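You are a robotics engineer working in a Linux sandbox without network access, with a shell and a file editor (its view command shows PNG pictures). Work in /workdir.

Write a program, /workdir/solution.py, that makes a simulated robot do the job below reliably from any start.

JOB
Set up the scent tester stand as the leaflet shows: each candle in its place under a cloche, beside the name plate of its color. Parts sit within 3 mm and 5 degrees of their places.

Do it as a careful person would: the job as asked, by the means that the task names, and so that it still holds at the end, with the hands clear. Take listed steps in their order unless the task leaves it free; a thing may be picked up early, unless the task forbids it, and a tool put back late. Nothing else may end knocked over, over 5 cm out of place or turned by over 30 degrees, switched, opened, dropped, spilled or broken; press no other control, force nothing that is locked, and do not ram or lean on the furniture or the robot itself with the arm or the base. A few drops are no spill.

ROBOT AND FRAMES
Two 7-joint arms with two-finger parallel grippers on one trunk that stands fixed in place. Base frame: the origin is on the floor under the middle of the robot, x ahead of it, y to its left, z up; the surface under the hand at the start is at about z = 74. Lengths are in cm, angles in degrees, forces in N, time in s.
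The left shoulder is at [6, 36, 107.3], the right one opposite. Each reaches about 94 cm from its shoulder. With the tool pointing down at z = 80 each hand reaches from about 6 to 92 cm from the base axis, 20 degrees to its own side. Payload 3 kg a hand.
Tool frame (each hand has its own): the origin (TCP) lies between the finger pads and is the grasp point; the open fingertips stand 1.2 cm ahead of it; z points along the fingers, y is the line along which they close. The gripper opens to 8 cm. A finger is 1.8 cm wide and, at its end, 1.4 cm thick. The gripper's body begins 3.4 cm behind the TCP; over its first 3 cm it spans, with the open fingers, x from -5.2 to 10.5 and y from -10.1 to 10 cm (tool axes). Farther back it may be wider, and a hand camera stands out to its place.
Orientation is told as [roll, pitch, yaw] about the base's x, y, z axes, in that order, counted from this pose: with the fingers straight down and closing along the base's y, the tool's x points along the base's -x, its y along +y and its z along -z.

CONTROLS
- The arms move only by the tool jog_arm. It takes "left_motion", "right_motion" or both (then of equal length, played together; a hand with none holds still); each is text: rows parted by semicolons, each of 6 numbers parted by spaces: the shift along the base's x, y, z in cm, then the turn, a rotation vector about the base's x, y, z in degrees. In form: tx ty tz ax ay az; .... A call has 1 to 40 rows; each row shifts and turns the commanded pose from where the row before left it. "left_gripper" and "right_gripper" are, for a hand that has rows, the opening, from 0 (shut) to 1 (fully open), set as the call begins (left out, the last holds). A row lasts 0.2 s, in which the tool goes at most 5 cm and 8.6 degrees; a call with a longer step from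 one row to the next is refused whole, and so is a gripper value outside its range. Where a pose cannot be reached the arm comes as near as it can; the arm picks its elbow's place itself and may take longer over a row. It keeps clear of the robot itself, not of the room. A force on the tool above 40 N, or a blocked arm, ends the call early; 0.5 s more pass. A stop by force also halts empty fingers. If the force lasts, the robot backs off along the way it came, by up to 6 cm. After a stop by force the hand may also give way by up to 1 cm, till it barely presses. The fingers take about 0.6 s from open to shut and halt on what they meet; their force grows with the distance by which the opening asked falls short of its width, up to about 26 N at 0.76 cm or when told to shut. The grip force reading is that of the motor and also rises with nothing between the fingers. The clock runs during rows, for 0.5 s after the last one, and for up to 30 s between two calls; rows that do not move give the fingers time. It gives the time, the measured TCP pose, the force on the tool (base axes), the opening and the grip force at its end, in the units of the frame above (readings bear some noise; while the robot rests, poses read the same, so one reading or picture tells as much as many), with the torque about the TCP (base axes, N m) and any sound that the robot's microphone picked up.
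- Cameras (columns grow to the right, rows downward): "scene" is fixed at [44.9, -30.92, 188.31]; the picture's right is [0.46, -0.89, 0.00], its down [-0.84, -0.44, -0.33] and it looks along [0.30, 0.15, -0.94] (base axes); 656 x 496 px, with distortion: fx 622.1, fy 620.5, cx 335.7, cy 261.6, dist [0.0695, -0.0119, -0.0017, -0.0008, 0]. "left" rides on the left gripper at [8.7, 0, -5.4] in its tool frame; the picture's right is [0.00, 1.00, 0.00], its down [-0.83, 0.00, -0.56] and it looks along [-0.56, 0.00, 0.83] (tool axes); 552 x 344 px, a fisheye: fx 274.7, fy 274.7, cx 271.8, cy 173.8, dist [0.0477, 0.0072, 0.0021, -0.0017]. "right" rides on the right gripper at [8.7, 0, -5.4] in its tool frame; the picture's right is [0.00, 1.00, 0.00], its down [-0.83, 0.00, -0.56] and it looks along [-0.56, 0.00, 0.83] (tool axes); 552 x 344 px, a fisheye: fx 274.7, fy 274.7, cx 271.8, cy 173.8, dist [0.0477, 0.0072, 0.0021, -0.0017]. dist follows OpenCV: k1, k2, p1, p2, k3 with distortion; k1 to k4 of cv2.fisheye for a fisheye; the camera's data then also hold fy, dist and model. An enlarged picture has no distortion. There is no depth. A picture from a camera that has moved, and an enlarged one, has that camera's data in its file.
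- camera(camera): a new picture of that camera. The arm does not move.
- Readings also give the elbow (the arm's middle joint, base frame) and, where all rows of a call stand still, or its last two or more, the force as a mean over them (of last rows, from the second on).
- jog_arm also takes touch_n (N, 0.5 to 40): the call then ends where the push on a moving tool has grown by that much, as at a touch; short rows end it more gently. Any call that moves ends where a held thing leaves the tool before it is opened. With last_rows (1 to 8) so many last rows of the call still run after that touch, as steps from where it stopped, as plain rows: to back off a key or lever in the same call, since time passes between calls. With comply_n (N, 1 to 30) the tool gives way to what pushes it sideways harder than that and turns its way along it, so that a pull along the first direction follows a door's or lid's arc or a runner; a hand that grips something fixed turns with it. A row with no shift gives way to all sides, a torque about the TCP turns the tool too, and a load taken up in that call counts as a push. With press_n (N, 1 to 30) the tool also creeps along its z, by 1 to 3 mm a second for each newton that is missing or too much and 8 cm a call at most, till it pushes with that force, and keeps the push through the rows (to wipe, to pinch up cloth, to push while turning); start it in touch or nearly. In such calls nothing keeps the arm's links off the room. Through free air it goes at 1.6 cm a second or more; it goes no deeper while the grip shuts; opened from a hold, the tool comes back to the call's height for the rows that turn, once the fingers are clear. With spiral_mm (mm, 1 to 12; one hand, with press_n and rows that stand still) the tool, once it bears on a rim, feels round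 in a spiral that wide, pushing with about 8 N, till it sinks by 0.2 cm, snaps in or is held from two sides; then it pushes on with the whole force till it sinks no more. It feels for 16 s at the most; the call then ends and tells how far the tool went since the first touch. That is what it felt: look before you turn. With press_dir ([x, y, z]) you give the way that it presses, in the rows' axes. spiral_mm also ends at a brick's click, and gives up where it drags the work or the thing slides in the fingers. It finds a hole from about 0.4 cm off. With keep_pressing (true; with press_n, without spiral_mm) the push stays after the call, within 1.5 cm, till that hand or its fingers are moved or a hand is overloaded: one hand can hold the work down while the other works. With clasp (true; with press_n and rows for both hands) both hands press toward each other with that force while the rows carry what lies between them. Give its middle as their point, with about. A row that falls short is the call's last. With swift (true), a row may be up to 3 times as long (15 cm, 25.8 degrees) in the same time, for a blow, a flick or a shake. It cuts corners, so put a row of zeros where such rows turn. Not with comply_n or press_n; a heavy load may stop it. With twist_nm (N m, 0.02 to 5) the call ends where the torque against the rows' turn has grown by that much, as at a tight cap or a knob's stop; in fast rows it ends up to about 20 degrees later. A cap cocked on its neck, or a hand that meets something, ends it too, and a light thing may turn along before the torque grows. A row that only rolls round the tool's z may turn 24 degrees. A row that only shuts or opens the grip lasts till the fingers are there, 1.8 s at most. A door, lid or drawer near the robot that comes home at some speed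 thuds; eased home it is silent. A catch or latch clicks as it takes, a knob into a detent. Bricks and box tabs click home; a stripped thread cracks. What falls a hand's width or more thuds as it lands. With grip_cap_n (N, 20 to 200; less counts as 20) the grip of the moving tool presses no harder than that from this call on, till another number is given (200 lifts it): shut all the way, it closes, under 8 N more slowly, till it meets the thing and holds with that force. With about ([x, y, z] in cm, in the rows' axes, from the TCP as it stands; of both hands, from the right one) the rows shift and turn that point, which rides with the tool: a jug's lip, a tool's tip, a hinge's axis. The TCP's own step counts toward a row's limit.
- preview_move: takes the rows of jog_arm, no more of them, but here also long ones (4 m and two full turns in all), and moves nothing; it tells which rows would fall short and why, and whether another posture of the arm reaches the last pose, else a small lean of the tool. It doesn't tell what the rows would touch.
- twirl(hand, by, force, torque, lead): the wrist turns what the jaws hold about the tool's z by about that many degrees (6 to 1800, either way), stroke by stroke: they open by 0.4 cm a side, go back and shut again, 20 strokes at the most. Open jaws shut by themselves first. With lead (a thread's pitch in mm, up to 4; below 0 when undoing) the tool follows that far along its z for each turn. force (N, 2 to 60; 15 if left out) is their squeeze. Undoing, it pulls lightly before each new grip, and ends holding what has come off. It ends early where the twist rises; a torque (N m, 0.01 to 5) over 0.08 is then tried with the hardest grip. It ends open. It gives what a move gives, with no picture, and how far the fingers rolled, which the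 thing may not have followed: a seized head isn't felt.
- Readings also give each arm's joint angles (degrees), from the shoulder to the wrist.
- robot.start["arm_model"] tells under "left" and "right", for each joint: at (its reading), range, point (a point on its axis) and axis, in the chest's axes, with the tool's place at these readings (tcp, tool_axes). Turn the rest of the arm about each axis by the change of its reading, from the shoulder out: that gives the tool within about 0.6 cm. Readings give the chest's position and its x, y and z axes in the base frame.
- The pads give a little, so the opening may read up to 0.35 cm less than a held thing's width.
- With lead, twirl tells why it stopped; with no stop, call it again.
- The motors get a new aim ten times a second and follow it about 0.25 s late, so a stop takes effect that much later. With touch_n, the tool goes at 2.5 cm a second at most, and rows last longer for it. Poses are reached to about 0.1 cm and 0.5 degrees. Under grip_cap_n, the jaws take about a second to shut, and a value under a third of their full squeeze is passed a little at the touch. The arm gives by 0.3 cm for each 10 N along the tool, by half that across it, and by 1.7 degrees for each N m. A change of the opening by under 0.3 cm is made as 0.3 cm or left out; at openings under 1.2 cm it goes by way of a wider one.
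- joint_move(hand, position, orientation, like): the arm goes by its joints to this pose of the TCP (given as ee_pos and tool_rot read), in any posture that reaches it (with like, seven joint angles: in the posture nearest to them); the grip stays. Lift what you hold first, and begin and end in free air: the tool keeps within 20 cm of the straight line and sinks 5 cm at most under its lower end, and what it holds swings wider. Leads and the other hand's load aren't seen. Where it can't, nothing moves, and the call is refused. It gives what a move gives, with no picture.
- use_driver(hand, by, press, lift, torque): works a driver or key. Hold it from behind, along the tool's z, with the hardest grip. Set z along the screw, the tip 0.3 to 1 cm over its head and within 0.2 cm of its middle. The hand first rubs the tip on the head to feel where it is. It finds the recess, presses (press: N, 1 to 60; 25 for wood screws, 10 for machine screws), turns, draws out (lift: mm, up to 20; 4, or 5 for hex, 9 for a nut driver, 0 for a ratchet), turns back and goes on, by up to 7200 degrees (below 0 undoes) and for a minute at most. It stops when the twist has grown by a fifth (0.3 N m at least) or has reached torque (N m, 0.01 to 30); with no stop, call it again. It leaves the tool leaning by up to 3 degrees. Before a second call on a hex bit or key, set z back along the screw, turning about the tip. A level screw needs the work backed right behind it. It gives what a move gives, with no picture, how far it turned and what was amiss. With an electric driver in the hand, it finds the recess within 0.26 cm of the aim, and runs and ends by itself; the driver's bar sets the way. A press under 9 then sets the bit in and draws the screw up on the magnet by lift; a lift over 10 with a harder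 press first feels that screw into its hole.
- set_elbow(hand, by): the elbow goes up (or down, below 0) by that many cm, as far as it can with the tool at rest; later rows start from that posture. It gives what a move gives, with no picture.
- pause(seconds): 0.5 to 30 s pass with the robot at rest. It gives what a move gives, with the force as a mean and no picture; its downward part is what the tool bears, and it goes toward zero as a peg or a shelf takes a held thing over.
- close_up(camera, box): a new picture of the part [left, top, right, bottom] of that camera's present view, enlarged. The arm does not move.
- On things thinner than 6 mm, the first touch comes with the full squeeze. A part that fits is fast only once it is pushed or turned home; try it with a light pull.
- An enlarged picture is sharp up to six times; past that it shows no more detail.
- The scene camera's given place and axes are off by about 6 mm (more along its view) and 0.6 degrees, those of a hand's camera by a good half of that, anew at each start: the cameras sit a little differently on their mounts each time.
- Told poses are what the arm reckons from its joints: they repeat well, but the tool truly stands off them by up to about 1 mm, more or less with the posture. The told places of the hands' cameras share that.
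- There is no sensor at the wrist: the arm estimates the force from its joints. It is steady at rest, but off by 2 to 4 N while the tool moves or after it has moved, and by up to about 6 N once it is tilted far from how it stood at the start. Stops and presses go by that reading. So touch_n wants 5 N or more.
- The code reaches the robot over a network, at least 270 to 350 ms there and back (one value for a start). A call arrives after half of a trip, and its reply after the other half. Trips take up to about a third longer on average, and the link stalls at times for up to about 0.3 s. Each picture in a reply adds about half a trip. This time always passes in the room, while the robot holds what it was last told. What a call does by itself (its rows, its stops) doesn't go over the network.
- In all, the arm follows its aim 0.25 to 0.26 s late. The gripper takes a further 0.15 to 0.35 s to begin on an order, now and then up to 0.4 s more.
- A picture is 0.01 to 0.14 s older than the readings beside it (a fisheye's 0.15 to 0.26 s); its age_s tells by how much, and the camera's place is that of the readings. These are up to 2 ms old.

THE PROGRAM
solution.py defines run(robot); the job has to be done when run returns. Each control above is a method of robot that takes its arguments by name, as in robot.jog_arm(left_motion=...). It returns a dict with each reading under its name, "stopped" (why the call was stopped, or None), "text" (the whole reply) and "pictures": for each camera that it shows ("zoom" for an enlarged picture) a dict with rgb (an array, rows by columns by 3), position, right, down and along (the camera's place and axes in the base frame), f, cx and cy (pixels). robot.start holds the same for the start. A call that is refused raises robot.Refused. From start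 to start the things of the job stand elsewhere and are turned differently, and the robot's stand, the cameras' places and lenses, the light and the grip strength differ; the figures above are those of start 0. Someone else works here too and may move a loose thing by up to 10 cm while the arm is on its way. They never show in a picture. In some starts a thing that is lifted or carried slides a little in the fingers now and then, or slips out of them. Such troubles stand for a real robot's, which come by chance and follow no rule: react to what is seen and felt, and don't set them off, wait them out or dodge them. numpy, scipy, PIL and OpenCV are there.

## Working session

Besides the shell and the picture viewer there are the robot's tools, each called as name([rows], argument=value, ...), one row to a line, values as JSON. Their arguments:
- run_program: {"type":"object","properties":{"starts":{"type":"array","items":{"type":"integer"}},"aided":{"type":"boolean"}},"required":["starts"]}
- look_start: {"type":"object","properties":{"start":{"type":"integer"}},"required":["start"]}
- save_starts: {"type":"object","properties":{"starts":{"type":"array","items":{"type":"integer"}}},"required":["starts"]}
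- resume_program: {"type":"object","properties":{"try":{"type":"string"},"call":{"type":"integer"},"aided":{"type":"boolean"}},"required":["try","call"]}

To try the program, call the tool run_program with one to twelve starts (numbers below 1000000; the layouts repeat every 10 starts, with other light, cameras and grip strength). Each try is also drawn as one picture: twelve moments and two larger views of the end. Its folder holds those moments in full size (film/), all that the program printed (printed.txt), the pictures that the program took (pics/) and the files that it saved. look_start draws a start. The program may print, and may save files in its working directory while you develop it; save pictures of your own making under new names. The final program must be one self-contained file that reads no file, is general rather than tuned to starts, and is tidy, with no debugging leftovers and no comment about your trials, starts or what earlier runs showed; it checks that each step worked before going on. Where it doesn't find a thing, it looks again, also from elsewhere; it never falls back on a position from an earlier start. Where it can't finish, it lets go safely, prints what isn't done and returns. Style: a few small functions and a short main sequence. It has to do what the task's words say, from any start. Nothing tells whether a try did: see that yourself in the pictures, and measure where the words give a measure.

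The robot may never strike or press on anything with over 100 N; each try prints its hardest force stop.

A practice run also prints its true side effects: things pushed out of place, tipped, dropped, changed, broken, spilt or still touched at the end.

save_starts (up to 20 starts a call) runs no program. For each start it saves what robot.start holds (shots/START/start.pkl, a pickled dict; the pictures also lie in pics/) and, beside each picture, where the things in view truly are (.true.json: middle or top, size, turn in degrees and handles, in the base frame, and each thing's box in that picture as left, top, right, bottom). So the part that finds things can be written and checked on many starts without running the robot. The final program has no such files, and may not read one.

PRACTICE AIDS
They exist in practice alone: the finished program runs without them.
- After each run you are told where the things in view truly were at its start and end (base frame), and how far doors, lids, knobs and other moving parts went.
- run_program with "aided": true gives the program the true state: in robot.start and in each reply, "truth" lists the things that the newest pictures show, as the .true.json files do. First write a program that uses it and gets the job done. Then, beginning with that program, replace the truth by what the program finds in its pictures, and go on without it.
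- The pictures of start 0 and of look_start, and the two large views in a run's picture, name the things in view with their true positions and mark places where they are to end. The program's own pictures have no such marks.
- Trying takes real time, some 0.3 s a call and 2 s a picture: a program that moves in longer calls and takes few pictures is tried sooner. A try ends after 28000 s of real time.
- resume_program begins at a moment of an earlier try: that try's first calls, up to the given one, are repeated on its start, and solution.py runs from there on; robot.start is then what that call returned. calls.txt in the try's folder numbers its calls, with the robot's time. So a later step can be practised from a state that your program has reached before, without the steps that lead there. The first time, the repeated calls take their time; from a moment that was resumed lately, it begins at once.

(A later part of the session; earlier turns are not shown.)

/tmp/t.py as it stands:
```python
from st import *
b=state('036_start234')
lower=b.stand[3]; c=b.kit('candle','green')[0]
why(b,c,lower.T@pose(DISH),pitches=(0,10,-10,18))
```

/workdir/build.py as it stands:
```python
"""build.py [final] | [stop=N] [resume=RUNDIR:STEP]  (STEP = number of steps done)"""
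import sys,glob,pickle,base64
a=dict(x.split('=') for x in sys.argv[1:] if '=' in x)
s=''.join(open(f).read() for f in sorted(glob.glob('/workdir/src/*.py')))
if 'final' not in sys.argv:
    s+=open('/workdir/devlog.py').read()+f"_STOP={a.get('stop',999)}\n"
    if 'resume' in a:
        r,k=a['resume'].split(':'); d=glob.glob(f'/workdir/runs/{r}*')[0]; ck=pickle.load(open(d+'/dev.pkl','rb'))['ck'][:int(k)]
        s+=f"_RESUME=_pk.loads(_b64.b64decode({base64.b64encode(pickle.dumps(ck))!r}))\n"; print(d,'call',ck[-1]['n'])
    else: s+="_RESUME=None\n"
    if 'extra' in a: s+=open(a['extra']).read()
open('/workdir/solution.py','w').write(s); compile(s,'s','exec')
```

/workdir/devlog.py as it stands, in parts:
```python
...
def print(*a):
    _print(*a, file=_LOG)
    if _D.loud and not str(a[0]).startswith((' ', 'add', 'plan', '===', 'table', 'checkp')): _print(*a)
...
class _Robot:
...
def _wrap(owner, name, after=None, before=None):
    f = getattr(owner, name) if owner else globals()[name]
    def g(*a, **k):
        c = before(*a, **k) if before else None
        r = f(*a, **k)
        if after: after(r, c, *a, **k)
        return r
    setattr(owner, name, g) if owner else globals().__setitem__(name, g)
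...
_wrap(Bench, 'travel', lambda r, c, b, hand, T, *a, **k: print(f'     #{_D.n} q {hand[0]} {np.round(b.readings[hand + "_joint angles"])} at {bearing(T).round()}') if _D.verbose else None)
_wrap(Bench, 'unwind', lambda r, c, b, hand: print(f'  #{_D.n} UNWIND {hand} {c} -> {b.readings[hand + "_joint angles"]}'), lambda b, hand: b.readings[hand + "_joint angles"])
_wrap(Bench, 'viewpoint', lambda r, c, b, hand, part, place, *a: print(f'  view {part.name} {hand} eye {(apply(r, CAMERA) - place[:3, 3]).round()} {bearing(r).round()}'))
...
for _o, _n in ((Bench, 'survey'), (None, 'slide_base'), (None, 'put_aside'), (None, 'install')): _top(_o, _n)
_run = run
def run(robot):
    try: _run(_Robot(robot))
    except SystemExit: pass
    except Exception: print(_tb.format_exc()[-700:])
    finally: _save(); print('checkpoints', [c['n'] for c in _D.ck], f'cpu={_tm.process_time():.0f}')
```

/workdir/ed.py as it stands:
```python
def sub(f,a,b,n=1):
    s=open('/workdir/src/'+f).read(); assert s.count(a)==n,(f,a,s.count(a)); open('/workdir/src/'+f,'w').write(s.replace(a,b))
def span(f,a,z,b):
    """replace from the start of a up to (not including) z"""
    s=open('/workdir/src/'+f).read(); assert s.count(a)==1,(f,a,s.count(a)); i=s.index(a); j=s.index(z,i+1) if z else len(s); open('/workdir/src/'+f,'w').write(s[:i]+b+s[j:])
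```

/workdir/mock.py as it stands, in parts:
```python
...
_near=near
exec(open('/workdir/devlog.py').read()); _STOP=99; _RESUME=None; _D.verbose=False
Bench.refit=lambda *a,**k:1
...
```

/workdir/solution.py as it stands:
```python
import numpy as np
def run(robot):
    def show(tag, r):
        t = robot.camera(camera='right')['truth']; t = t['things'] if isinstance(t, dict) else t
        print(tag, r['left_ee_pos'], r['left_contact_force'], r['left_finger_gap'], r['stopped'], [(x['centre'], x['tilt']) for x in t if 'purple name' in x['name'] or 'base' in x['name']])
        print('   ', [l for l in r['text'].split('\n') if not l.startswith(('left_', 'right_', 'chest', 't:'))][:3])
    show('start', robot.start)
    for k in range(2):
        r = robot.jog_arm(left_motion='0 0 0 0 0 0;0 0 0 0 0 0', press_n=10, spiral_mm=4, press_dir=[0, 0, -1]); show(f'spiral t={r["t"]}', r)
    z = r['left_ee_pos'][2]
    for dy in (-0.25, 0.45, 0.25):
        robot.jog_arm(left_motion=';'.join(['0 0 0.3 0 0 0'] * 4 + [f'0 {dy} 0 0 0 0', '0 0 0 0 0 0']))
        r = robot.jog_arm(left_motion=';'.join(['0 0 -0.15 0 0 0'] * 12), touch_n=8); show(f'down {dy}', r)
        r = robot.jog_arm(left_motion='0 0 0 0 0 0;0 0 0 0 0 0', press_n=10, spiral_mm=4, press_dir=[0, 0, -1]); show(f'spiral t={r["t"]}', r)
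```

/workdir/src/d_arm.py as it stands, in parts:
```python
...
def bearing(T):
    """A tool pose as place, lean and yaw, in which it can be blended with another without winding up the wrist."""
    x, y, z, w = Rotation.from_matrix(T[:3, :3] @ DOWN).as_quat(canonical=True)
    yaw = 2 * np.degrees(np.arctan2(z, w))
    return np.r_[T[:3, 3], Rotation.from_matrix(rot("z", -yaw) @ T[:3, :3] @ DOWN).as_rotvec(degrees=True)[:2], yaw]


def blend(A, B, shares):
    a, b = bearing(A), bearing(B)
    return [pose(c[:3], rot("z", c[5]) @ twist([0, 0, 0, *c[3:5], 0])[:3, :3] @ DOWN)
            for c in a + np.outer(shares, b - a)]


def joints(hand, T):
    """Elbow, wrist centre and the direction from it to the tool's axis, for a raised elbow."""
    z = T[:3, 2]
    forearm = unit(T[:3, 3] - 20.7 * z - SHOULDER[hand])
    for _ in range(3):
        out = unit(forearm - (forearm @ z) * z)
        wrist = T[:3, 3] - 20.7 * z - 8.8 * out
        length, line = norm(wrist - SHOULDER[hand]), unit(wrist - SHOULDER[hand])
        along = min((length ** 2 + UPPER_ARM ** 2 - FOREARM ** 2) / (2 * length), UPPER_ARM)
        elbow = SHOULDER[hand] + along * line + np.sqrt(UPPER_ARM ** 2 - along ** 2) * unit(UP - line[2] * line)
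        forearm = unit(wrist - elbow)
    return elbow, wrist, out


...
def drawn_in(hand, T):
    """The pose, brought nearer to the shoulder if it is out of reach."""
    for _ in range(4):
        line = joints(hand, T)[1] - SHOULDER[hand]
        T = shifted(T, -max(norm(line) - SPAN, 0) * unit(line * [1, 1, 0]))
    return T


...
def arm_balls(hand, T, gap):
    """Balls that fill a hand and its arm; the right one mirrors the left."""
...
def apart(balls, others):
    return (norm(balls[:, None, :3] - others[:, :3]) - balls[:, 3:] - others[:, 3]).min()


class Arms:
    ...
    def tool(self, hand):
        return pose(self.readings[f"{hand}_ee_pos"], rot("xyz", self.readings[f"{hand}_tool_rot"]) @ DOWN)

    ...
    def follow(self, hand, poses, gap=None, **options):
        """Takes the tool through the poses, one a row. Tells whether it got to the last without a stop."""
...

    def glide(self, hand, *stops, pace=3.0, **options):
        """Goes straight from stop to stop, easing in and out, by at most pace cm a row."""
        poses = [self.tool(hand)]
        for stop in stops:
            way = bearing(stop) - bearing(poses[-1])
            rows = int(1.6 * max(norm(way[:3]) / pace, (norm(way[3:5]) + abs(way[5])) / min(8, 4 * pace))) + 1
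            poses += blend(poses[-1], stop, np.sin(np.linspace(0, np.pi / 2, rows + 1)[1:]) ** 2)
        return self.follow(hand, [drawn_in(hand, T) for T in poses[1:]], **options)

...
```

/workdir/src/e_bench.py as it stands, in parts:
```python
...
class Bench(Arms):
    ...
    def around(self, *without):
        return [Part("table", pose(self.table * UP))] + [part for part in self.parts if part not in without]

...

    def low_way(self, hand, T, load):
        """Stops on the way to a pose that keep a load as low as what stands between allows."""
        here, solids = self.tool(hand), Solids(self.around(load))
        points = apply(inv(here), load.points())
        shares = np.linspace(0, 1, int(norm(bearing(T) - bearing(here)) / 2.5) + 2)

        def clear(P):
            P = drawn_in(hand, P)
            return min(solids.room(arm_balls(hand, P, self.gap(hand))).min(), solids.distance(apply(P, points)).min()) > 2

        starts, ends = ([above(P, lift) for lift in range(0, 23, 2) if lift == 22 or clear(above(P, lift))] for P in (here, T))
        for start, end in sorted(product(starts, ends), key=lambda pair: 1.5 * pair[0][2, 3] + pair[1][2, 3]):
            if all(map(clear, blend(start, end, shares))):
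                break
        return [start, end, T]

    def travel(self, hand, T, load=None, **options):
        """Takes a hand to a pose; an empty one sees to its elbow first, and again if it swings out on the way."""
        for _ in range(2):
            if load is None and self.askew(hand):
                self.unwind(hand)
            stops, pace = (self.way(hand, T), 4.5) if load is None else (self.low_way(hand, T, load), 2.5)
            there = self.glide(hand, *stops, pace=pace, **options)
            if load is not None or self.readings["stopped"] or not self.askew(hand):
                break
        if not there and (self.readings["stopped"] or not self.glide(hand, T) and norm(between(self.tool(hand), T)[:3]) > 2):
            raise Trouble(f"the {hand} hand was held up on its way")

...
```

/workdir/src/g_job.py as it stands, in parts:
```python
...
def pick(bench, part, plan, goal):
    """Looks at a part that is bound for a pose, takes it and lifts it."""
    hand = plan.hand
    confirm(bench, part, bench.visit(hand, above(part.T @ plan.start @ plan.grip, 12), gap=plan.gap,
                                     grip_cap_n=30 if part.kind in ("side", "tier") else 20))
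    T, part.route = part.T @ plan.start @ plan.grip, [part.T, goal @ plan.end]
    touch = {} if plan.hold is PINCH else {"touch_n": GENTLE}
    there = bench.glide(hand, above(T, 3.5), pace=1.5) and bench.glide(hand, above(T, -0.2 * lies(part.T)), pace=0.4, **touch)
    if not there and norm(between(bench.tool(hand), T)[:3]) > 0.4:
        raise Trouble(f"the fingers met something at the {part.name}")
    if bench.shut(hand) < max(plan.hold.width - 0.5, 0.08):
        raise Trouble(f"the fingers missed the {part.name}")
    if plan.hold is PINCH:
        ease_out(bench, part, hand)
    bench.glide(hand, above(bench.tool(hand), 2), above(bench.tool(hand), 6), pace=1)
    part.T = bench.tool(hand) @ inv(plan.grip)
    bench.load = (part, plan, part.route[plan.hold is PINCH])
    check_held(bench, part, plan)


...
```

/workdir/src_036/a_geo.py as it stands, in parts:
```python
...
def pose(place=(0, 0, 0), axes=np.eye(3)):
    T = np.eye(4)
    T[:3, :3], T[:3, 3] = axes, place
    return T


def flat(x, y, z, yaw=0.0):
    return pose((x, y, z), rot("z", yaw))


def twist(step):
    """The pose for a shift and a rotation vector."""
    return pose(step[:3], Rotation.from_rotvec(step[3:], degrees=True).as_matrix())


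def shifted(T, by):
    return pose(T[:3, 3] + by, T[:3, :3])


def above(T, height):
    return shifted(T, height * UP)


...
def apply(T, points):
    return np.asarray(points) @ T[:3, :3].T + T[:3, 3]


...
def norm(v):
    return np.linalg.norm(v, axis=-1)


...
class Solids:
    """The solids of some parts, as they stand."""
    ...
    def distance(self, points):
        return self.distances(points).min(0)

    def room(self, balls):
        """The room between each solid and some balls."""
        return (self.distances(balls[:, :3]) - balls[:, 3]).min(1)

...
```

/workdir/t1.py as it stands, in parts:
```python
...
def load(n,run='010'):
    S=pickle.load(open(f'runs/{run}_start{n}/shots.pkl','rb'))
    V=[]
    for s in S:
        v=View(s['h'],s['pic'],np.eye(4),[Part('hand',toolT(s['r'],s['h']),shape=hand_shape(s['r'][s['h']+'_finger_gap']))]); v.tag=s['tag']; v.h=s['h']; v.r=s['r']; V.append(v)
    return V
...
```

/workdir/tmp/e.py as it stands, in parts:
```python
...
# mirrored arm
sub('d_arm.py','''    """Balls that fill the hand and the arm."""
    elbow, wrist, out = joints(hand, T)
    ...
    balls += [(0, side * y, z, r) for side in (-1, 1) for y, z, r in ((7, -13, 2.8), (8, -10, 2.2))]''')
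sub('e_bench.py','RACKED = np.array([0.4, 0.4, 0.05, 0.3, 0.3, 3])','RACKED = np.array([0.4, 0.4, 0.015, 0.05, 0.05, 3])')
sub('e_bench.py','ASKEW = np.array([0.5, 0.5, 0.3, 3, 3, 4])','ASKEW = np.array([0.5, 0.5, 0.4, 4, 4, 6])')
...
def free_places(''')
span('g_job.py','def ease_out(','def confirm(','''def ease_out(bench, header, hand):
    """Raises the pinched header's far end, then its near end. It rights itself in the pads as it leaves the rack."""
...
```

```bash
cd /workdir && cp /tmp/t.py t16.py && python t16.py
```

```text
left 0 0.7 10 [(-0.03, 'tier', 0, [-0.0, 9.3, -4.3], -30), (-0.42, 'green plate', 0, [-0.2, 3.5, 0.0], 0)]
left 0 0.7 -10 [(-0.73, 'tier', 0, [-0.6, -4.7, -3.1], 90)]
left 0 0.7 18 [(-0.02, 'tier', 0, [0.0, 9.3, -4.3], -30), (-0.15, 'green plate', 0, [-0.6, 3.4, 0.9], 15)]
left 0 1.2 10 [(0.36, 'green plate', 0, [0.6, 3.0, -0.4], -30), (-0.42, 'green plate', 1, [-0.2, 3.4, 0.5], 0)]
left 0 1.2 -10 [(-0.82, 'tier', 0, [-0.6, -4.7, -2.5], 90)]
left 0 1.2 18 [(0.25, 'green plate', 0, [0.6, 3.6, -1.3], -30), (-0.15, 'green plate', 0, [-0.6, 3.4, 0.9], 15)]
right 0 0.7 0 [(-0.12, 'tier', 0, [-1.4, -5.9, -4.3], 30), (-0.12, 'side', 0, [0.6, -3.4, 0.9], 15)]
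right 0 0.7 10 [(0.01, 'side', 0, [0.6, -3.4, 0.9], 30), (-0.03, 'tier', 0, [-0.0, 9.3, -4.3], -30)]
right 0 0.7 -10 [(-0.03, 'tier', 0, [0.0, -9.3, -4.3], 150), (-0.24, 'tier', 0, [-1.4, -5.9, -4.3], 15)]
right 0 0.7 18 [(0.03, 'side', 0, [-0.6, -4.7, -1.9], 45), (-0.02, 'tier', 0, [0.0, 9.3, -4.3], -30)]
right 0 1.2 0 [(0.38, 'tier', 0, [-1.4, -5.9, -4.3], 30), (0.07, 'green plate', 0, [-0.6, 3.0, 0.9], 15)]
right 0 1.2 10 [(0.4, 'candle', 0, [0.2, 2.6, 0.9], 30), (0.36, 'green plate', 0, [0.6, 3.0, -0.4], -30)]
right 0 1.2 -10 [(0.36, 'green plate', 0, [-0.6, -3.0, -0.4], 150), (0.21, 'side', 0, [-0.6, -4.7, -1.9], 30)]
right 0 1.2 18 [(0.25, 'green plate', 0, [0.6, 3.6, -1.3], -30), (0.22, 'side', 0, [-0.6, -4.7, -1.9], 45)]
```

```bash
cd /workdir && cat > /tmp/lf.py <<'E'
import json,glob,numpy as np,cv2
C={0:[(155,85),(298,153)],1:[(658-492,105),(780-492,165)],2:[(1115-984,218),(1207-984,150)],3:[(1634-1476,107),(1771-1476,135)],5:[(577-492,557-372),(717-492,483-372)],6:[(1123-984,492-372),(1258-984,493-372)],7:[(1601-1476,464-372),(1739-1476,495-372)],9:[(580-492,940-744),(703-492,868-744)]}
for n,px in C.items():
    j=json.load(open([f for f in glob.glob(f'/workdir/shots/{n}/pics/*scene.json')][0])); t=json.load(open(glob.glob(f'/workdir/shots/{n}/pics/*scene.true.json')[0]))
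    f=j.get('f',j.get('fx')); out=[]
    for u,v in px:
        d=np.array(j['along'])+np.array(j['right'])*(u/.75-j['cx'])/f+np.array(j['down'])*(v/.75-j['cy'])/f; p=np.array(j['position']); out.append((p+d*(74-p[2])/d[2]).round(0)[:2].tolist())
    print(n,out,[(x['centre'][:2],x['yaw']) for x in t['things'] if 'tier' in x['name']])
E
python /tmp/lf.py
```

```text
0 [[98.0, 28.0], [97.0, -18.0]] [([78.2, 20.3], -4.0), ([82.9, 33.9], 175.0)]
1 [[102.0, 32.0], [97.0, -10.0]] [([72.4, 25.2], 2.0), ([81.9, 43.3], 32.0)]
2 [[101.0, 39.0], [96.0, -1.0]] [([76.5, 25.4], 3.0), ([75.3, 40.9], 29.0)]
3 [[103.0, 29.0], [105.0, -15.0]] [([77.4, 21.6], 1.0), ([78.0, 37.5], 9.0)]
5 [[95.0, 40.0], [102.0, -5.0]] [([76.9, 25.6], 4.0), ([73.1, 40.1], -171.0)]
6 [[100.0, 34.0], [97.0, -9.0]] [([81.1, 28.5], -2.0), ([82.2, 44.6], 153.0)]
7 [[95.0, 36.0], [103.0, -6.0]] [([74.4, 15.2], 0.0), ([74.6, 32.4], -146.0)]
9 [[102.0, 35.0], [105.0, -8.0]] [([74.4, 20.2], 0.0), ([73.4, 32.5], -175.0)]
```

```bash
cd /workdir && python - <<'E'
from ed import *
sub('g_job.py',"bench.glide(hand, above(bench.tool(hand), 2), above(bench.tool(hand), 6), pace=1)","bench.glide(hand, above(bench.tool(hand), 4), pace=0.7)")
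s=open('devlog.py').read()
s=s.replace("_wrap(Bench, 'unwind'","_wrap(Bench, 'low_way', lambda r, t0, b, hand, T, load: print(f'   way {load.name} foot z {load.T[2, 3] - b.table:.0f} +{r[0][2, 3] - b.tool(hand)[2, 3]:.0f} end +{r[1][2, 3] - T[2, 3]:.0f} {_tm.process_time() - t0:.1f}s'), lambda *a: _tm.process_time())\n_wrap(Bench, 'unwind'")
open('devlog.py','w').write(s)
E
time sh mk.sh 0 1 2 3 4 5 6 7 8 9; grep -h "way \|!" /tmp/mock0/log.txt | cut -c1-120; grep -c "!" /tmp/mock?/log.txt
```

```text
--- 0: The stand is set up. 
--- 1: The stand is set up. 
--- 2: The stand is set up. 
--- 3: The stand is set up. 
--- 4: The stand is set up. 
--- 5: The stand is set up. 
--- 6: The stand is set up. 
--- 7: The stand is set up. 
--- 8: The stand is set up. 
--- 9: The stand is set up. 
  !near right (np.float64(-0.3999621217046098), 'base', array([ 62.5, -13.4,  76.2]))
   way header foot z 11 +0 end +0 0.1s
   way side foot z 4 +6 end +2 0.3s
   way side foot z 4 +0 end +8 0.2s
   way tier foot z 4 +10 end +22 3.1s
   way tier foot z 4 +0 end +20 1.2s
   way header foot z 6 +2 end +2 0.1s
   way green plate foot z 5 +16 end +16 1.1s
   way purple plate foot z 5 +20 end +8 0.5s
   way pink plate foot z 5 +6 end +20 0.8s
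   way yellow plate foot z 5 +10 end +18 0.8s
   way green candle foot z 4 +2 end +8 0.2s
   way purple candle foot z 4 +14 end +6 0.2s
   way pink candle foot z 4 +4 end +6 0.2s
   way yellow candle foot z 4 +6 end +10 0.3s
   way cloche foot z 4 +8 end +4 0.1s
   way cloche foot z 4 +12 end +2 0.4s
   way cloche foot z 4 +8 end +18 0.9s
   way cloche foot z 4 +0 end +12 0.4s
   way cup foot z 4 +18 end +18 1.6s
/tmp/mock0/log.txt:1
/tmp/mock1/log.txt:1
/tmp/mock2/log.txt:1
/tmp/mock3/log.txt:1
/tmp/mock4/log.txt:1
/tmp/mock5/log.txt:1
/tmp/mock6/log.txt:1
/tmp/mock7/log.txt:1
/tmp/mock8/log.txt:9
/tmp/mock9/log.txt:1
real	8m17.887s
user	16m27.146s
sys	0m0.445s
```

```bash
cd /workdir && grep "!" /tmp/mock8/log.txt | cut -c1-150; python - <<'E'
from ed import *
span('d_arm.py','def blend(A, B, shares):','def joints(','''def borne(b):
    return pose(b[:3], rot("z", b[5]) @ twist([0, 0, 0, *b[3:5], 0])[:3, :3] @ DOWN)


def blend(A, B, shares):
    return [borne(bearing(A) * (1 - share) + bearing(B) * share) for share in shares]


def eased(stops, pace):
    """Poses that run through some stops, easing in and out, at most pace cm apart."""
    marks = np.array([bearing(T) for T in stops])
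    way = np.abs(np.diff(marks, axis=0))
    at = np.r_[0, np.cumsum(np.maximum(norm(way[:, :3]) / pace, (norm(way[:, 3:5]) + way[:, 5]) / min(8, 4 * pace)))]
    rows = at[-1] * np.sin(np.linspace(0, np.pi / 2, int(1.6 * at[-1]) + 2)[1:]) ** 2
    return [borne(b) for b in np.transpose([np.interp(rows, at, column) for column in marks.T])]


''')
span('d_arm.py','    def glide(self','        return self.follow(hand, [drawn_in','''    def glide(self, hand, *legs, pace=3.0, **options):
        """Goes along some legs, each a pose or a list of poses, and comes to rest after each."""
        poses = [self.tool(hand)]
        for leg in legs:
            poses += eased([poses[-1], *np.reshape(leg, (-1, 4, 4))], pace)
''')
span('e_bench.py','    def low_way(self','    def travel(','''    def low_way(self, hand, T, load):
        """Legs of a way to a pose that keeps a load as low as what stands between allows."""
        here, solids = self.tool(hand), Solids(self.around(load))
        points = apply(inv(here), load.points())

        def clear(P):
            return min(solids.room(arm_balls(hand, P, 8)).min(), solids.distance(apply(P, points)).min()) > 2

        way = np.abs(bearing(T) - bearing(here))
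        poses = blend(here, T, np.linspace(0, 1, int(max(norm(way[:3]) / 1.5, norm(way[3:]) / 5)) + 2))
        z = np.array([P[2, 3] + next((h for h in range(0, 22, 2) if clear(drawn_in(hand, above(P, h)))), 22) for P in poses])
        z = np.minimum(np.maximum.accumulate(z), np.maximum.accumulate(z[::-1])[::-1])  # no dips
        steps = np.abs(np.subtract.outer(*[np.arange(len(z))] * 2))
        z = (z - 2 * np.maximum(steps - 1, 0)).max(1)  # and gentle slopes
        poses = [above(P, height - P[2, 3]) for P, height in zip(poses, z)]
        return [poses[0], poses, T]

''')
s=open('devlog.py').read()
a=s.index("_wrap(Bench, 'low_way'"); z=s.index("\n",a)
s=s[:a]+"_wrap(Bench, 'low_way', lambda r, t0, b, hand, T, load: print(f'   way {load.name} foot z', np.round([P[2, 3] - b.tool(hand)[2, 3] + load.T[2, 3] - b.table for P in r[1][::3] + [T]]).astype(int), f'{_tm.process_time() - t0:.1f}s'), lambda *a: _tm.process_time())"+s[z:]
open('devlog.py','w').write(s)
E
time sh mk.sh 0 8; grep -h "way \|!" /tmp/mock0/log.txt | cut -c1-120; grep "!" /tmp/mock8/log.txt | cut -c1-150
```

```text
  !near right (np.float64(-0.3999836362905626), 'base', array([70.5, -9.1, 76.3]))
  !near right (np.float64(-0.3999836362905626), 'base', array([ 63.5, -10.5,  76.3]))
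  !near right (np.float64(-0.3999836362905626), 'base', array([ 59.8, -13.5,  76.3]))
  !near right (np.float64(-0.3999836362905626), 'base', array([ 58.2, -18. ,  76.3]))
  !unreach right [ 62.37  -6.97  85.82   0.   -25.     8.75]
  !unreach right [ 63.16  -8.83  86.69   0.   -25.    10.76]
  !unreach right [ 63.98 -10.78  87.6    0.   -25.    12.85]
  !unreach right [ 64.82 -12.77  88.52   0.   -25.    14.99]
  !unreach right [ 65.66 -14.76  89.45   0.   -25.    17.12]
--- 0: The stand is set up. 
--- 8: The stand is set up. 
  !near right (np.float64(-0.3999621217046098), 'base', array([ 62.5, -13.4,  76.2]))
   way header foot z [11 11 10 10 10 10  9  9  9] 0.1s
   way side foot z [ 6  6 10 10 10  6  4  4  4  4  4  4] 0.1s
   way side foot z [ 4  4  4  6 10 10 10  4  4] 0.1s
   way tier foot z [ 8 10 16 22 22 21 21 16 12  8] 0.3s
   way tier foot z [ 4  5  6  8  9 15 21 22 22 22 22 21 13] 0.3s
   way header foot z [ 9 11 13 15 18 22 21] 0.1s
   way green plate foot z [13 18 22 22 22 17 14 10  8] 0.3s
   way purple plate foot z [19 23 24 21 21 18  8] 0.3s
   way pink plate foot z [10 14 17 20 23 24 23 20 13] 0.3s
   way yellow plate foot z [14 17 22 23 24 21 17 13] 0.2s
   way green candle foot z [ 5  9 11 12 12 13 12 12 12  8] 0.2s
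   way purple candle foot z [19 21 20 15 14  8] 0.2s
   way pink candle foot z [ 8 10 13 14 16 17 21 13] 0.2s
   way yellow candle foot z [12 14 20 22 13] 0.1s
   way cloche foot z [13 14 14 15 11] 0.1s
   way cloche foot z [ 7 12 16 16 16 13 13 11] 0.1s
   way cloche foot z [12 17 23 24 23 23 16] 0.2s
   way cloche foot z [ 4  6  7 13 16 18 18 17 17 17 16] 0.2s
   way cup foot z [ 8 14 18 22 22 22 20 18 14 10  4] 0.4s
  !near right (np.float64(-0.3999836362905626), 'base', array([70.5, -9.1, 76.3]))
  !near right (np.float64(-0.3999836362905626), 'base', array([ 63.5, -10.5,  76.3]))
  !near right (np.float64(-0.3999836362905626), 'base', array([ 59.8, -13.5,  76.3]))
  !near right (np.float64(-0.3999836362905626), 'base', array([ 58.2, -18. ,  76.3]))
  !unreach right [ 63.73 -10.17  88.09  -0.   -25.    12.19]
  !unreach right [ 64.61 -12.27  88.77  -0.   -25.    14.45]
real	1m32.223s
user	2m42.822s
sys	0m0.098s
```

```bash
cd /workdir && python - <<'E'
from ed import *
span('e_bench.py','    def low_way(self','    def travel(','''    def low_way(self, hand, T, load):
        """Legs of a way to a pose, straight or round a corner, that keeps a load as low as what stands between allows."""
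        here, solids = self.tool(hand), Solids(self.around(load))
        points = apply(inv(here), load.points())

        def clear(P):
            return min(solids.room(arm_balls(hand, P, 8)).min(), solids.distance(apply(P, points)).min()) > 2

        def raised(poses):
            z = [P[2, 3] + next((h for h in range(0, 22, 2) if clear(drawn_in(hand, above(P, h)))), 22) for P in poses]
            z = np.minimum(np.maximum.accumulate(z), np.maximum.accumulate(z[::-1])[::-1])  # no dips
            steps = np.abs(np.subtract.outer(*[np.arange(len(z))] * 2))
            z = (z - 2 * np.maximum(steps - 1, 0)).max(1)  # and gentle slopes
            return [above(P, height - P[2, 3]) for P, height in zip(poses, z)]

        middle = blend(here, T, [0.5])[0]
        corner = np.array([T[0, 3], here[1, 3], min(here[2, 3], T[2, 3])]) - middle[:3, 3]
        ways = [raised([here, *spaced([here, shifted(middle, corner * share), T], 1.5)]) for share in (0, 0.5, 1)]
        poses = min(ways, key=lambda poses: sum((P[2, 3] - self.table) ** 2 for P in poses) / len(poses) ** 0.7)
        return [poses[0], poses, T]

''')
span('d_arm.py','def eased(','def joints(','''def spaced(stops, pace, ease=False):
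    """Poses that lead from the first of some stops through the others, at most pace cm apart."""
    marks = np.array([bearing(T) for T in stops])
    way = np.abs(np.diff(marks, axis=0))
    at = np.r_[0, np.cumsum(np.maximum(norm(way[:, :3]) / pace, (norm(way[:, 3:5]) + way[:, 5]) / min(8, 4 * pace)))]
    shares = np.linspace(0, 1, int(at[-1] * (1.6 if ease else 1)) + 2)[1:]
    shares = np.sin(shares * np.pi / 2) ** 2 if ease else shares
    return [borne(b) for b in np.transpose([np.interp(shares * at[-1], at, column) for column in marks.T])]


''')
sub('d_arm.py',"poses += eased([poses[-1], *np.reshape(leg, (-1, 4, 4))], pace)","poses += spaced([poses[-1], *np.reshape(leg, (-1, 4, 4))], pace, ease=True)")
E
time sh mk.sh 0 8; grep -h "way \|!" /tmp/mock0/log.txt | cut -c1-120; grep "!\|way " /tmp/mock8/log.txt | cut -c1-150
```

```text
--- 0: The stand is set up. 
--- 8: The stand is set up. 
  !near right (np.float64(-0.3999621217046098), 'base', array([ 62.5, -13.4,  76.2]))
   way header foot z [11 11 10 10 10 10  9  9  9] 0.2s
   way side foot z [ 6  6  8 10 10  8  4  4  4  4  4  4  4] 0.4s
   way side foot z [ 4  4  4  6  6 10 10  4  4] 0.3s
   way tier foot z [ 8  8  8 13 19 22 20 17 17 16 12  8] 0.9s
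   way tier foot z [ 4  5  6  8  9 15 21 22 22 22 22 21 13] 1.0s
   way header foot z [ 9 11 13 15 18 22 21] 0.5s
   way green plate foot z [15 21 23 21 15 10 10  9  9  9  8] 0.8s
   way purple plate foot z [ 5  5  5  9 15 16 17 16  8] 0.6s
   way pink plate foot z [ 5  7  7  7 10 13 14 15 15 15 15 13] 0.7s
   way yellow plate foot z [ 5  5  6 11 14 15 15 15 13] 0.5s
   way green candle foot z [ 5  9 11 12 12 13 12 12 12  8] 0.6s
   way purple candle foot z [16 17 15 14 13  8] 0.5s
   way pink candle foot z [ 8 10 13 14 16 17 21 13] 0.7s
   way yellow candle foot z [12 14 20 22 13] 0.4s
   way cloche foot z [12 12 12 14 13 11] 0.3s
   way cloche foot z [ 7 12 16 16 16 13 13 11] 0.5s
   way cloche foot z [12 14 14 14 17 22 22 16] 0.5s
   way cloche foot z [ 4  6  7 13 16 18 18 17 17 17 16] 0.6s
   way cup foot z [ 4  4  4  4  4  4  4  4  4  8 12 12  8  4] 0.8s
   way yellow candle foot z [4 6 6 5 5 5 5 5] 0.2s
  !near right (np.float64(-0.3999836362905626), 'base', array([70.5, -9.1, 76.3]))
  !near right (np.float64(-0.3999836362905626), 'base', array([ 63.5, -10.5,  76.3]))
  !near right (np.float64(-0.3999836362905626), 'base', array([ 59.8, -13.5,  76.3]))
  !near right (np.float64(-0.3999836362905626), 'base', array([ 58.2, -18. ,  76.3]))
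   way header foot z [11 11 10 10 10 10  9  9  9] 0.2s
   way side foot z [ 6  6 10 10 10  6  4  4  4  4  4  4  4] 0.4s
   way side foot z [ 4  4  4  8 10 10  8  4  4] 0.3s
   way tier foot z [ 6  8  8  9 15 21 22 17 17 17 12  8] 0.9s
   way tier foot z [ 4  5  6  7 11 17 22 22 22 22 21 13] 0.9s
   way header foot z [ 9 11 13 15 18 22 21] 0.5s
   way green plate foot z [13 19 21 19 13 10 10  9  9  9  8] 0.8s
   way purple plate foot z [ 5  5  5  8 14 16 17 16  8] 0.6s
   way pink plate foot z [ 5  7  7  7 10 13 14 14 14 14 13 13] 0.7s
   way yellow plate foot z [ 5  5  5  9 14 15 15 15 13] 0.5s
   way green candle foot z [ 8 13 15 13 13 13 13 12  8] 0.6s
   way purple candle foot z [ 4  4  4  6  9 13 12  8] 0.3s
   way pink candle foot z [ 6 10 11 12 14 17 17 21 13] 0.8s
  !unreach right [ 63.73 -10.17  88.09   0.   -25.    12.19]
  !unreach right [ 64.61 -12.27  88.77   0.   -25.    14.45]
   way yellow candle foot z [ 4  5  6  7  8  9 10 13 19 21 13] 0.3s
   way cloche foot z [ 5  9 13 13 11] 0.1s
   way cloche foot z [14 18 18 16 16 16 16 16 14 14 13 11] 0.9s
   way cloche foot z [11 12 17 21 22 16] 0.3s
   way cloche foot z [ 4  5  7  8  9 14 19 20 20 17 17 16] 0.5s
   way cup foot z [ 4  4  4  4  4  4  4  4  4  4  6  8 12 12  8  4] 0.5s
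real	1m38.764s
user	2m56.144s
sys	0m0.100s
```

```bash
cd /workdir; for r in 236 239; do n=$(grep -n "met something" runs/036_start$r/log.txt | head -1 | cut -d: -f1); sed -n "$((n-5)),$((n+9))p" runs/036_start$r/log.txt | sed 's/  */ /g' | cut -c1-190; echo; done
```

```text
 #161 q l [ 4. 54. -16. 66. 14. 62. -40.] at [ 82. 45. 87. 0. -0. -27.]
 #162 f87 refit tier at [ 82.27 44.49 73.96 0.05 -0.07 -27.42] moved [ 0.01 -0.04 0.05] sh 0.82 dT=[ 0.07 -0.01 -0.04] dyaw=-0.4 tilt=0
 err True [ 0.01 -0.04 0.01 -0.02 -0.03 0.05]
 #164 jog l [82.4, 44.51, 76.45] F [0.4, -1.4, 0.1] gap 6.56 0.1
 #164 STOP stopped in row 13 (left hand): the force on the tool changed by as much as was asked; the [82.4, 44.51, 76.45] [0.4, -1.4, 0.1]
Trying again: the fingers met something at the tier.
 #165 q l [ 4. -3. -25. 120. -1. 62. -20.] at [ 56. 55. 108. 0. 0. 0.]
 #166 q l [ -1. 61. -18. 35. 19. 100. 13.] at [79. 45. 98. 0. 15. 25.]
 #168 q l [ 6. 59. -17. 40. 2. 104. -31.] at [ 77. 42. 98. 0. 25. -25.]
 #170 q l [ 1. 49. -9. 58. -4. 74. -84.] at [ 82. 45. 98. -0. 10. -80.]
 #172 q l [ -4. 22. -11. 106. 25. 42. -62.] at [ 72. 50. 98. 0. -18. -30.]
 #173 f96 refit pink candle at [ 58.94 28.93 73.92 0.01 -0.01 -14.88] moved [-0.06 -0.02 0.12] sh 0.54 dT=[ 0.04 -0.07 -0.08] dyaw=0.0 tilt=0
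 #173 FOUND tier [ 77.9 47.99 73.95 0.04 -0.02 -27.13] [0.36, 0.36, 0.27, 0.37, 0.37, 0.26, 0.75, 0.48] dT=[-0. -0.01 -0.05] dyaw=-0.1 tilt=0
 err False [ 7.22 57.13 -9.35 0. -0.04 63.3 ]
 err False [ 7.22 57.13 -9.35 0.05 0. -116.7 ]

 err True [ 0.03 -0.05 0.01 -0.01 -0. 0.02]
 #127 f75 refit purple candle at [ 66.94 12.34 73.94 -0.01 0.04 -90.32] moved [ 0.15 -0.11 -0.13] sh 0.59 dT=[ 0.14 -0.16 -0.06] dyaw=0.0 tilt=0
 #127 f76 refit pink candle at [ 71.41 5.76 73.89 -0.04 0.07 -90.23] moved [ 0.09 -0.23 0.04] sh 0.62 dT=[ 0.11 -0.24 -0.11] dyaw=0.0 tilt=0
 #129 jog l [74.45, 20.1, 76.51] F [0.8, 1.4, 1.8] gap 6.6 0.1
 #129 STOP stopped in row 12 (left hand): the force on the tool changed by as much as was asked; the [74.45, 20.1, 76.51] [0.8, 1.4, 1.8]
Trying again: the fingers met something at the tier.
 #130 STOP stopped in row 1 (left hand): the force on the tool passed its limit at 40 N (the readings [74.36, 20.08, 76.42] [-0.3, -0.3, 1.2]
Trying again: the left hand was held up on its way.
 #131 q l [ 10. -3. -31. 120. -2. 62. -20.] at [ 56. 55. 108. 0. 0. 0.]
 #132 q l [ 20. 46. -17. 63. 21. 86. 28.] at [76. 21. 98. 0. 15. 25.]
 #134 q l [ 20. 59. -12. 37. 5. 109. -13.] at [ 74. 19. 98. 0. 25. -25.]
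 #136 q l [ 21. 34. -9. 82. -4. 68. -64.] at [ 74. 21. 98. -0. 10. -80.]
 #138 q l [ 19. 7. -10. 128. 16. 28. -33.] at [ 64. 26. 98. 0. -18. -30.]
 #139 f85 refit tier at [73.38 32.53 73.99 0.11 0. 5.45] moved [-0. -0.05 0.05] sh 0.79 dT=[-0.02 -0.07 -0.01] dyaw=0.4 tilt=0
 #139 f88 refit pink candle at [ 71.31 5.94 73.93 -0.02 0.02 -90.19] moved [-0.02 -0.05 0.08] sh 0.57 dT=[ 0.01 -0.06 -0.07] dyaw=0.0 tilt=0
```

```bash
cd /workdir && grep -n "FOUND tier\|refit tier" runs/036_start239/log.txt | sed 's/  */ /g' | cut -c1-190 | head -5; sed -n '125,134p' runs/036_start239/calls.txt | cut -c1-260; cat runs/036_start239/printed.txt | tail -8 | cut -c1-200
```

```text
142: #127 f74 refit tier at [74.45 20.18 73.96 0.05 -0. 0.01] moved [ 0.03 -0.05 0.02] sh 0.82 dT=[ 0.05 -0.02 -0.04] dyaw=0.0 tilt=0
156: #139 f85 refit tier at [73.38 32.53 73.99 0.11 0. 5.45] moved [-0. -0.05 0.05] sh 0.79 dT=[-0.02 -0.07 -0.01] dyaw=0.4 tilt=0
159: #139 FOUND tier [68.65 21.44 73.97 -0.03 0.04 -2.24] [0.41, 0.41, 0.25, 0.43, 0.43, 0.25, 0.77, 0.48, 0.55, 0.55] dT=[-0.05 -0.06 -0.03] dyaw=-0.2 tilt=0
164: #141 f90 refit tier at [68.7 21.44 73.98 -0.04 0.02 -2.29] moved [ 0.05 0. -0.05] sh 0.81 dT=[ 0. -0.06 -0.02] dyaw=-0.3 tilt=0
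166: #141 f91 refit tier at [73.45 32.6 73.96 0.13 0. 5.46] moved [0.07 0.02 0.07] sh 0.76 dT=[ 0.05 -0. -0.04] dyaw=0.5 tilt=0
125 387.0 s jog_arm
126 394.5 s jog_arm
127 394.9 s camera
128 398.0 s jog_arm
129 401.3 s jog_arm
130 402.7 s jog_arm
131 408.4 s jog_arm
132 413.2 s jog_arm
133 413.5 s camera
134 417.4 s jog_arm
Trying again: the left hand was held up on its way.
Trying again: the purple plate does not go home.
Trying again: the purple plate does not go home.
Trying again: the purple plate does not go home.
Trying again: the purple plate does not go home.
Trying again: the purple plate does not go home.
Trying again: the purple plate does not go home.
The stand is set up.
```

```bash
cd /workdir && python - <<'E'
s=open('devlog.py').read()
s=s.replace("_run = run\n",'''def _judge(robot):
    t = robot.camera(camera='scene').get('truth')
    if not t: return
    t = t['things'] if isinstance(t, dict) else t
    b = [x for x in t if 'base' in x['name']][0]; B = flat(*b['centre'][:2], b['centre'][2] - .8, b['yaw']); out = []
    if abs((b['yaw'] + 90 + 180) % 360 - 180) > 90: B = B @ flat(0, 0, 0, 180)
    G = {'stepped': [(s * 12, 2.2, 9.5) for s in (-1, 1)], 'tier': [(0, -2.8, 5.1), (0, 3.92, 9.9)], 'header': [(0, 8.8, 17.7)], 'cup': [(0, -8.6, 2.1)]}
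    P = {'green': (1, -2.8, 4.5), 'purple': (-1, -2.8, 4.5), 'pink': (1, 3.92, 9.3), 'yellow': (-1, 3.92, 9.3)}
    G['cloche'] = [(8.3 * x, y, z + 1.2 + 3.25) for x, y, z in P.values()]
    for c, (x, y, z) in P.items(): G[c + ' name'] = [(2.8 * x, y, z + 2.4)]; G[c + ' tester'] = [(8.3 * x, y, z + 1.8)]
    for x in t:
        for k, g in G.items():
            if k in x['name']:
                e = apply(inv(B), x['centre']) - np.array(g); e = e[norm(e).argmin()]; out.append((round(float(norm(e)), 2), k, x['tilt']))
    print('END worst', sorted(out)[::-1][:3], len(out), 'tilt', max(o[2] for o in out))
_run = run
''').replace("    try: _run(_Robot(robot))\n","    try: _run(_Robot(robot)); _judge(robot)\n")
open('devlog.py','w').write(s)
m=open('mock.py').read().replace("run(F)\n","_judge=lambda r:None\nrun(F)\n"); open('mock.py','w').write(m)
E
python - <<'E'
import json,glob
t=json.load(open(glob.glob('/workdir/shots/0/pics/*scene.true.json')[0]))
print([(x['name'],x['size']) for x in t['things']])
E
python build.py
```

```text
[('walnut stand base', [28.0, 22.4, 1.6]), ('stepped side', [0.9, 16.0, 18.0]), ('stepped side', [0.9, 16.0, 18.0]), ('tester tier', [27.0, 5.8, 1.2]), ('tester tier', [27.0, 5.8, 1.2]), ('header board', [27.0, 0.6, 4.6]), ('purple tester candle', [3.8, 3.8, 2.4]), ('glass cloche', [4.9, 4.9, 6.5]), ('purple name plate', [4.4, 0.3, 4.0]), ('green tester candle', [3.8, 3.8, 2.4]), ('glass cloche', [4.9, 4.9, 6.5]), ('green name plate', [4.4, 0.3, 4.0]), ('yellow tester candle', [3.8, 3.8, 2.4]), ('glass cloche', [4.9, 4.9, 6.5]), ('yellow name plate', [4.4, 0.3, 4.0]), ('pink tester candle', [3.8, 3.8, 2.4])]
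```

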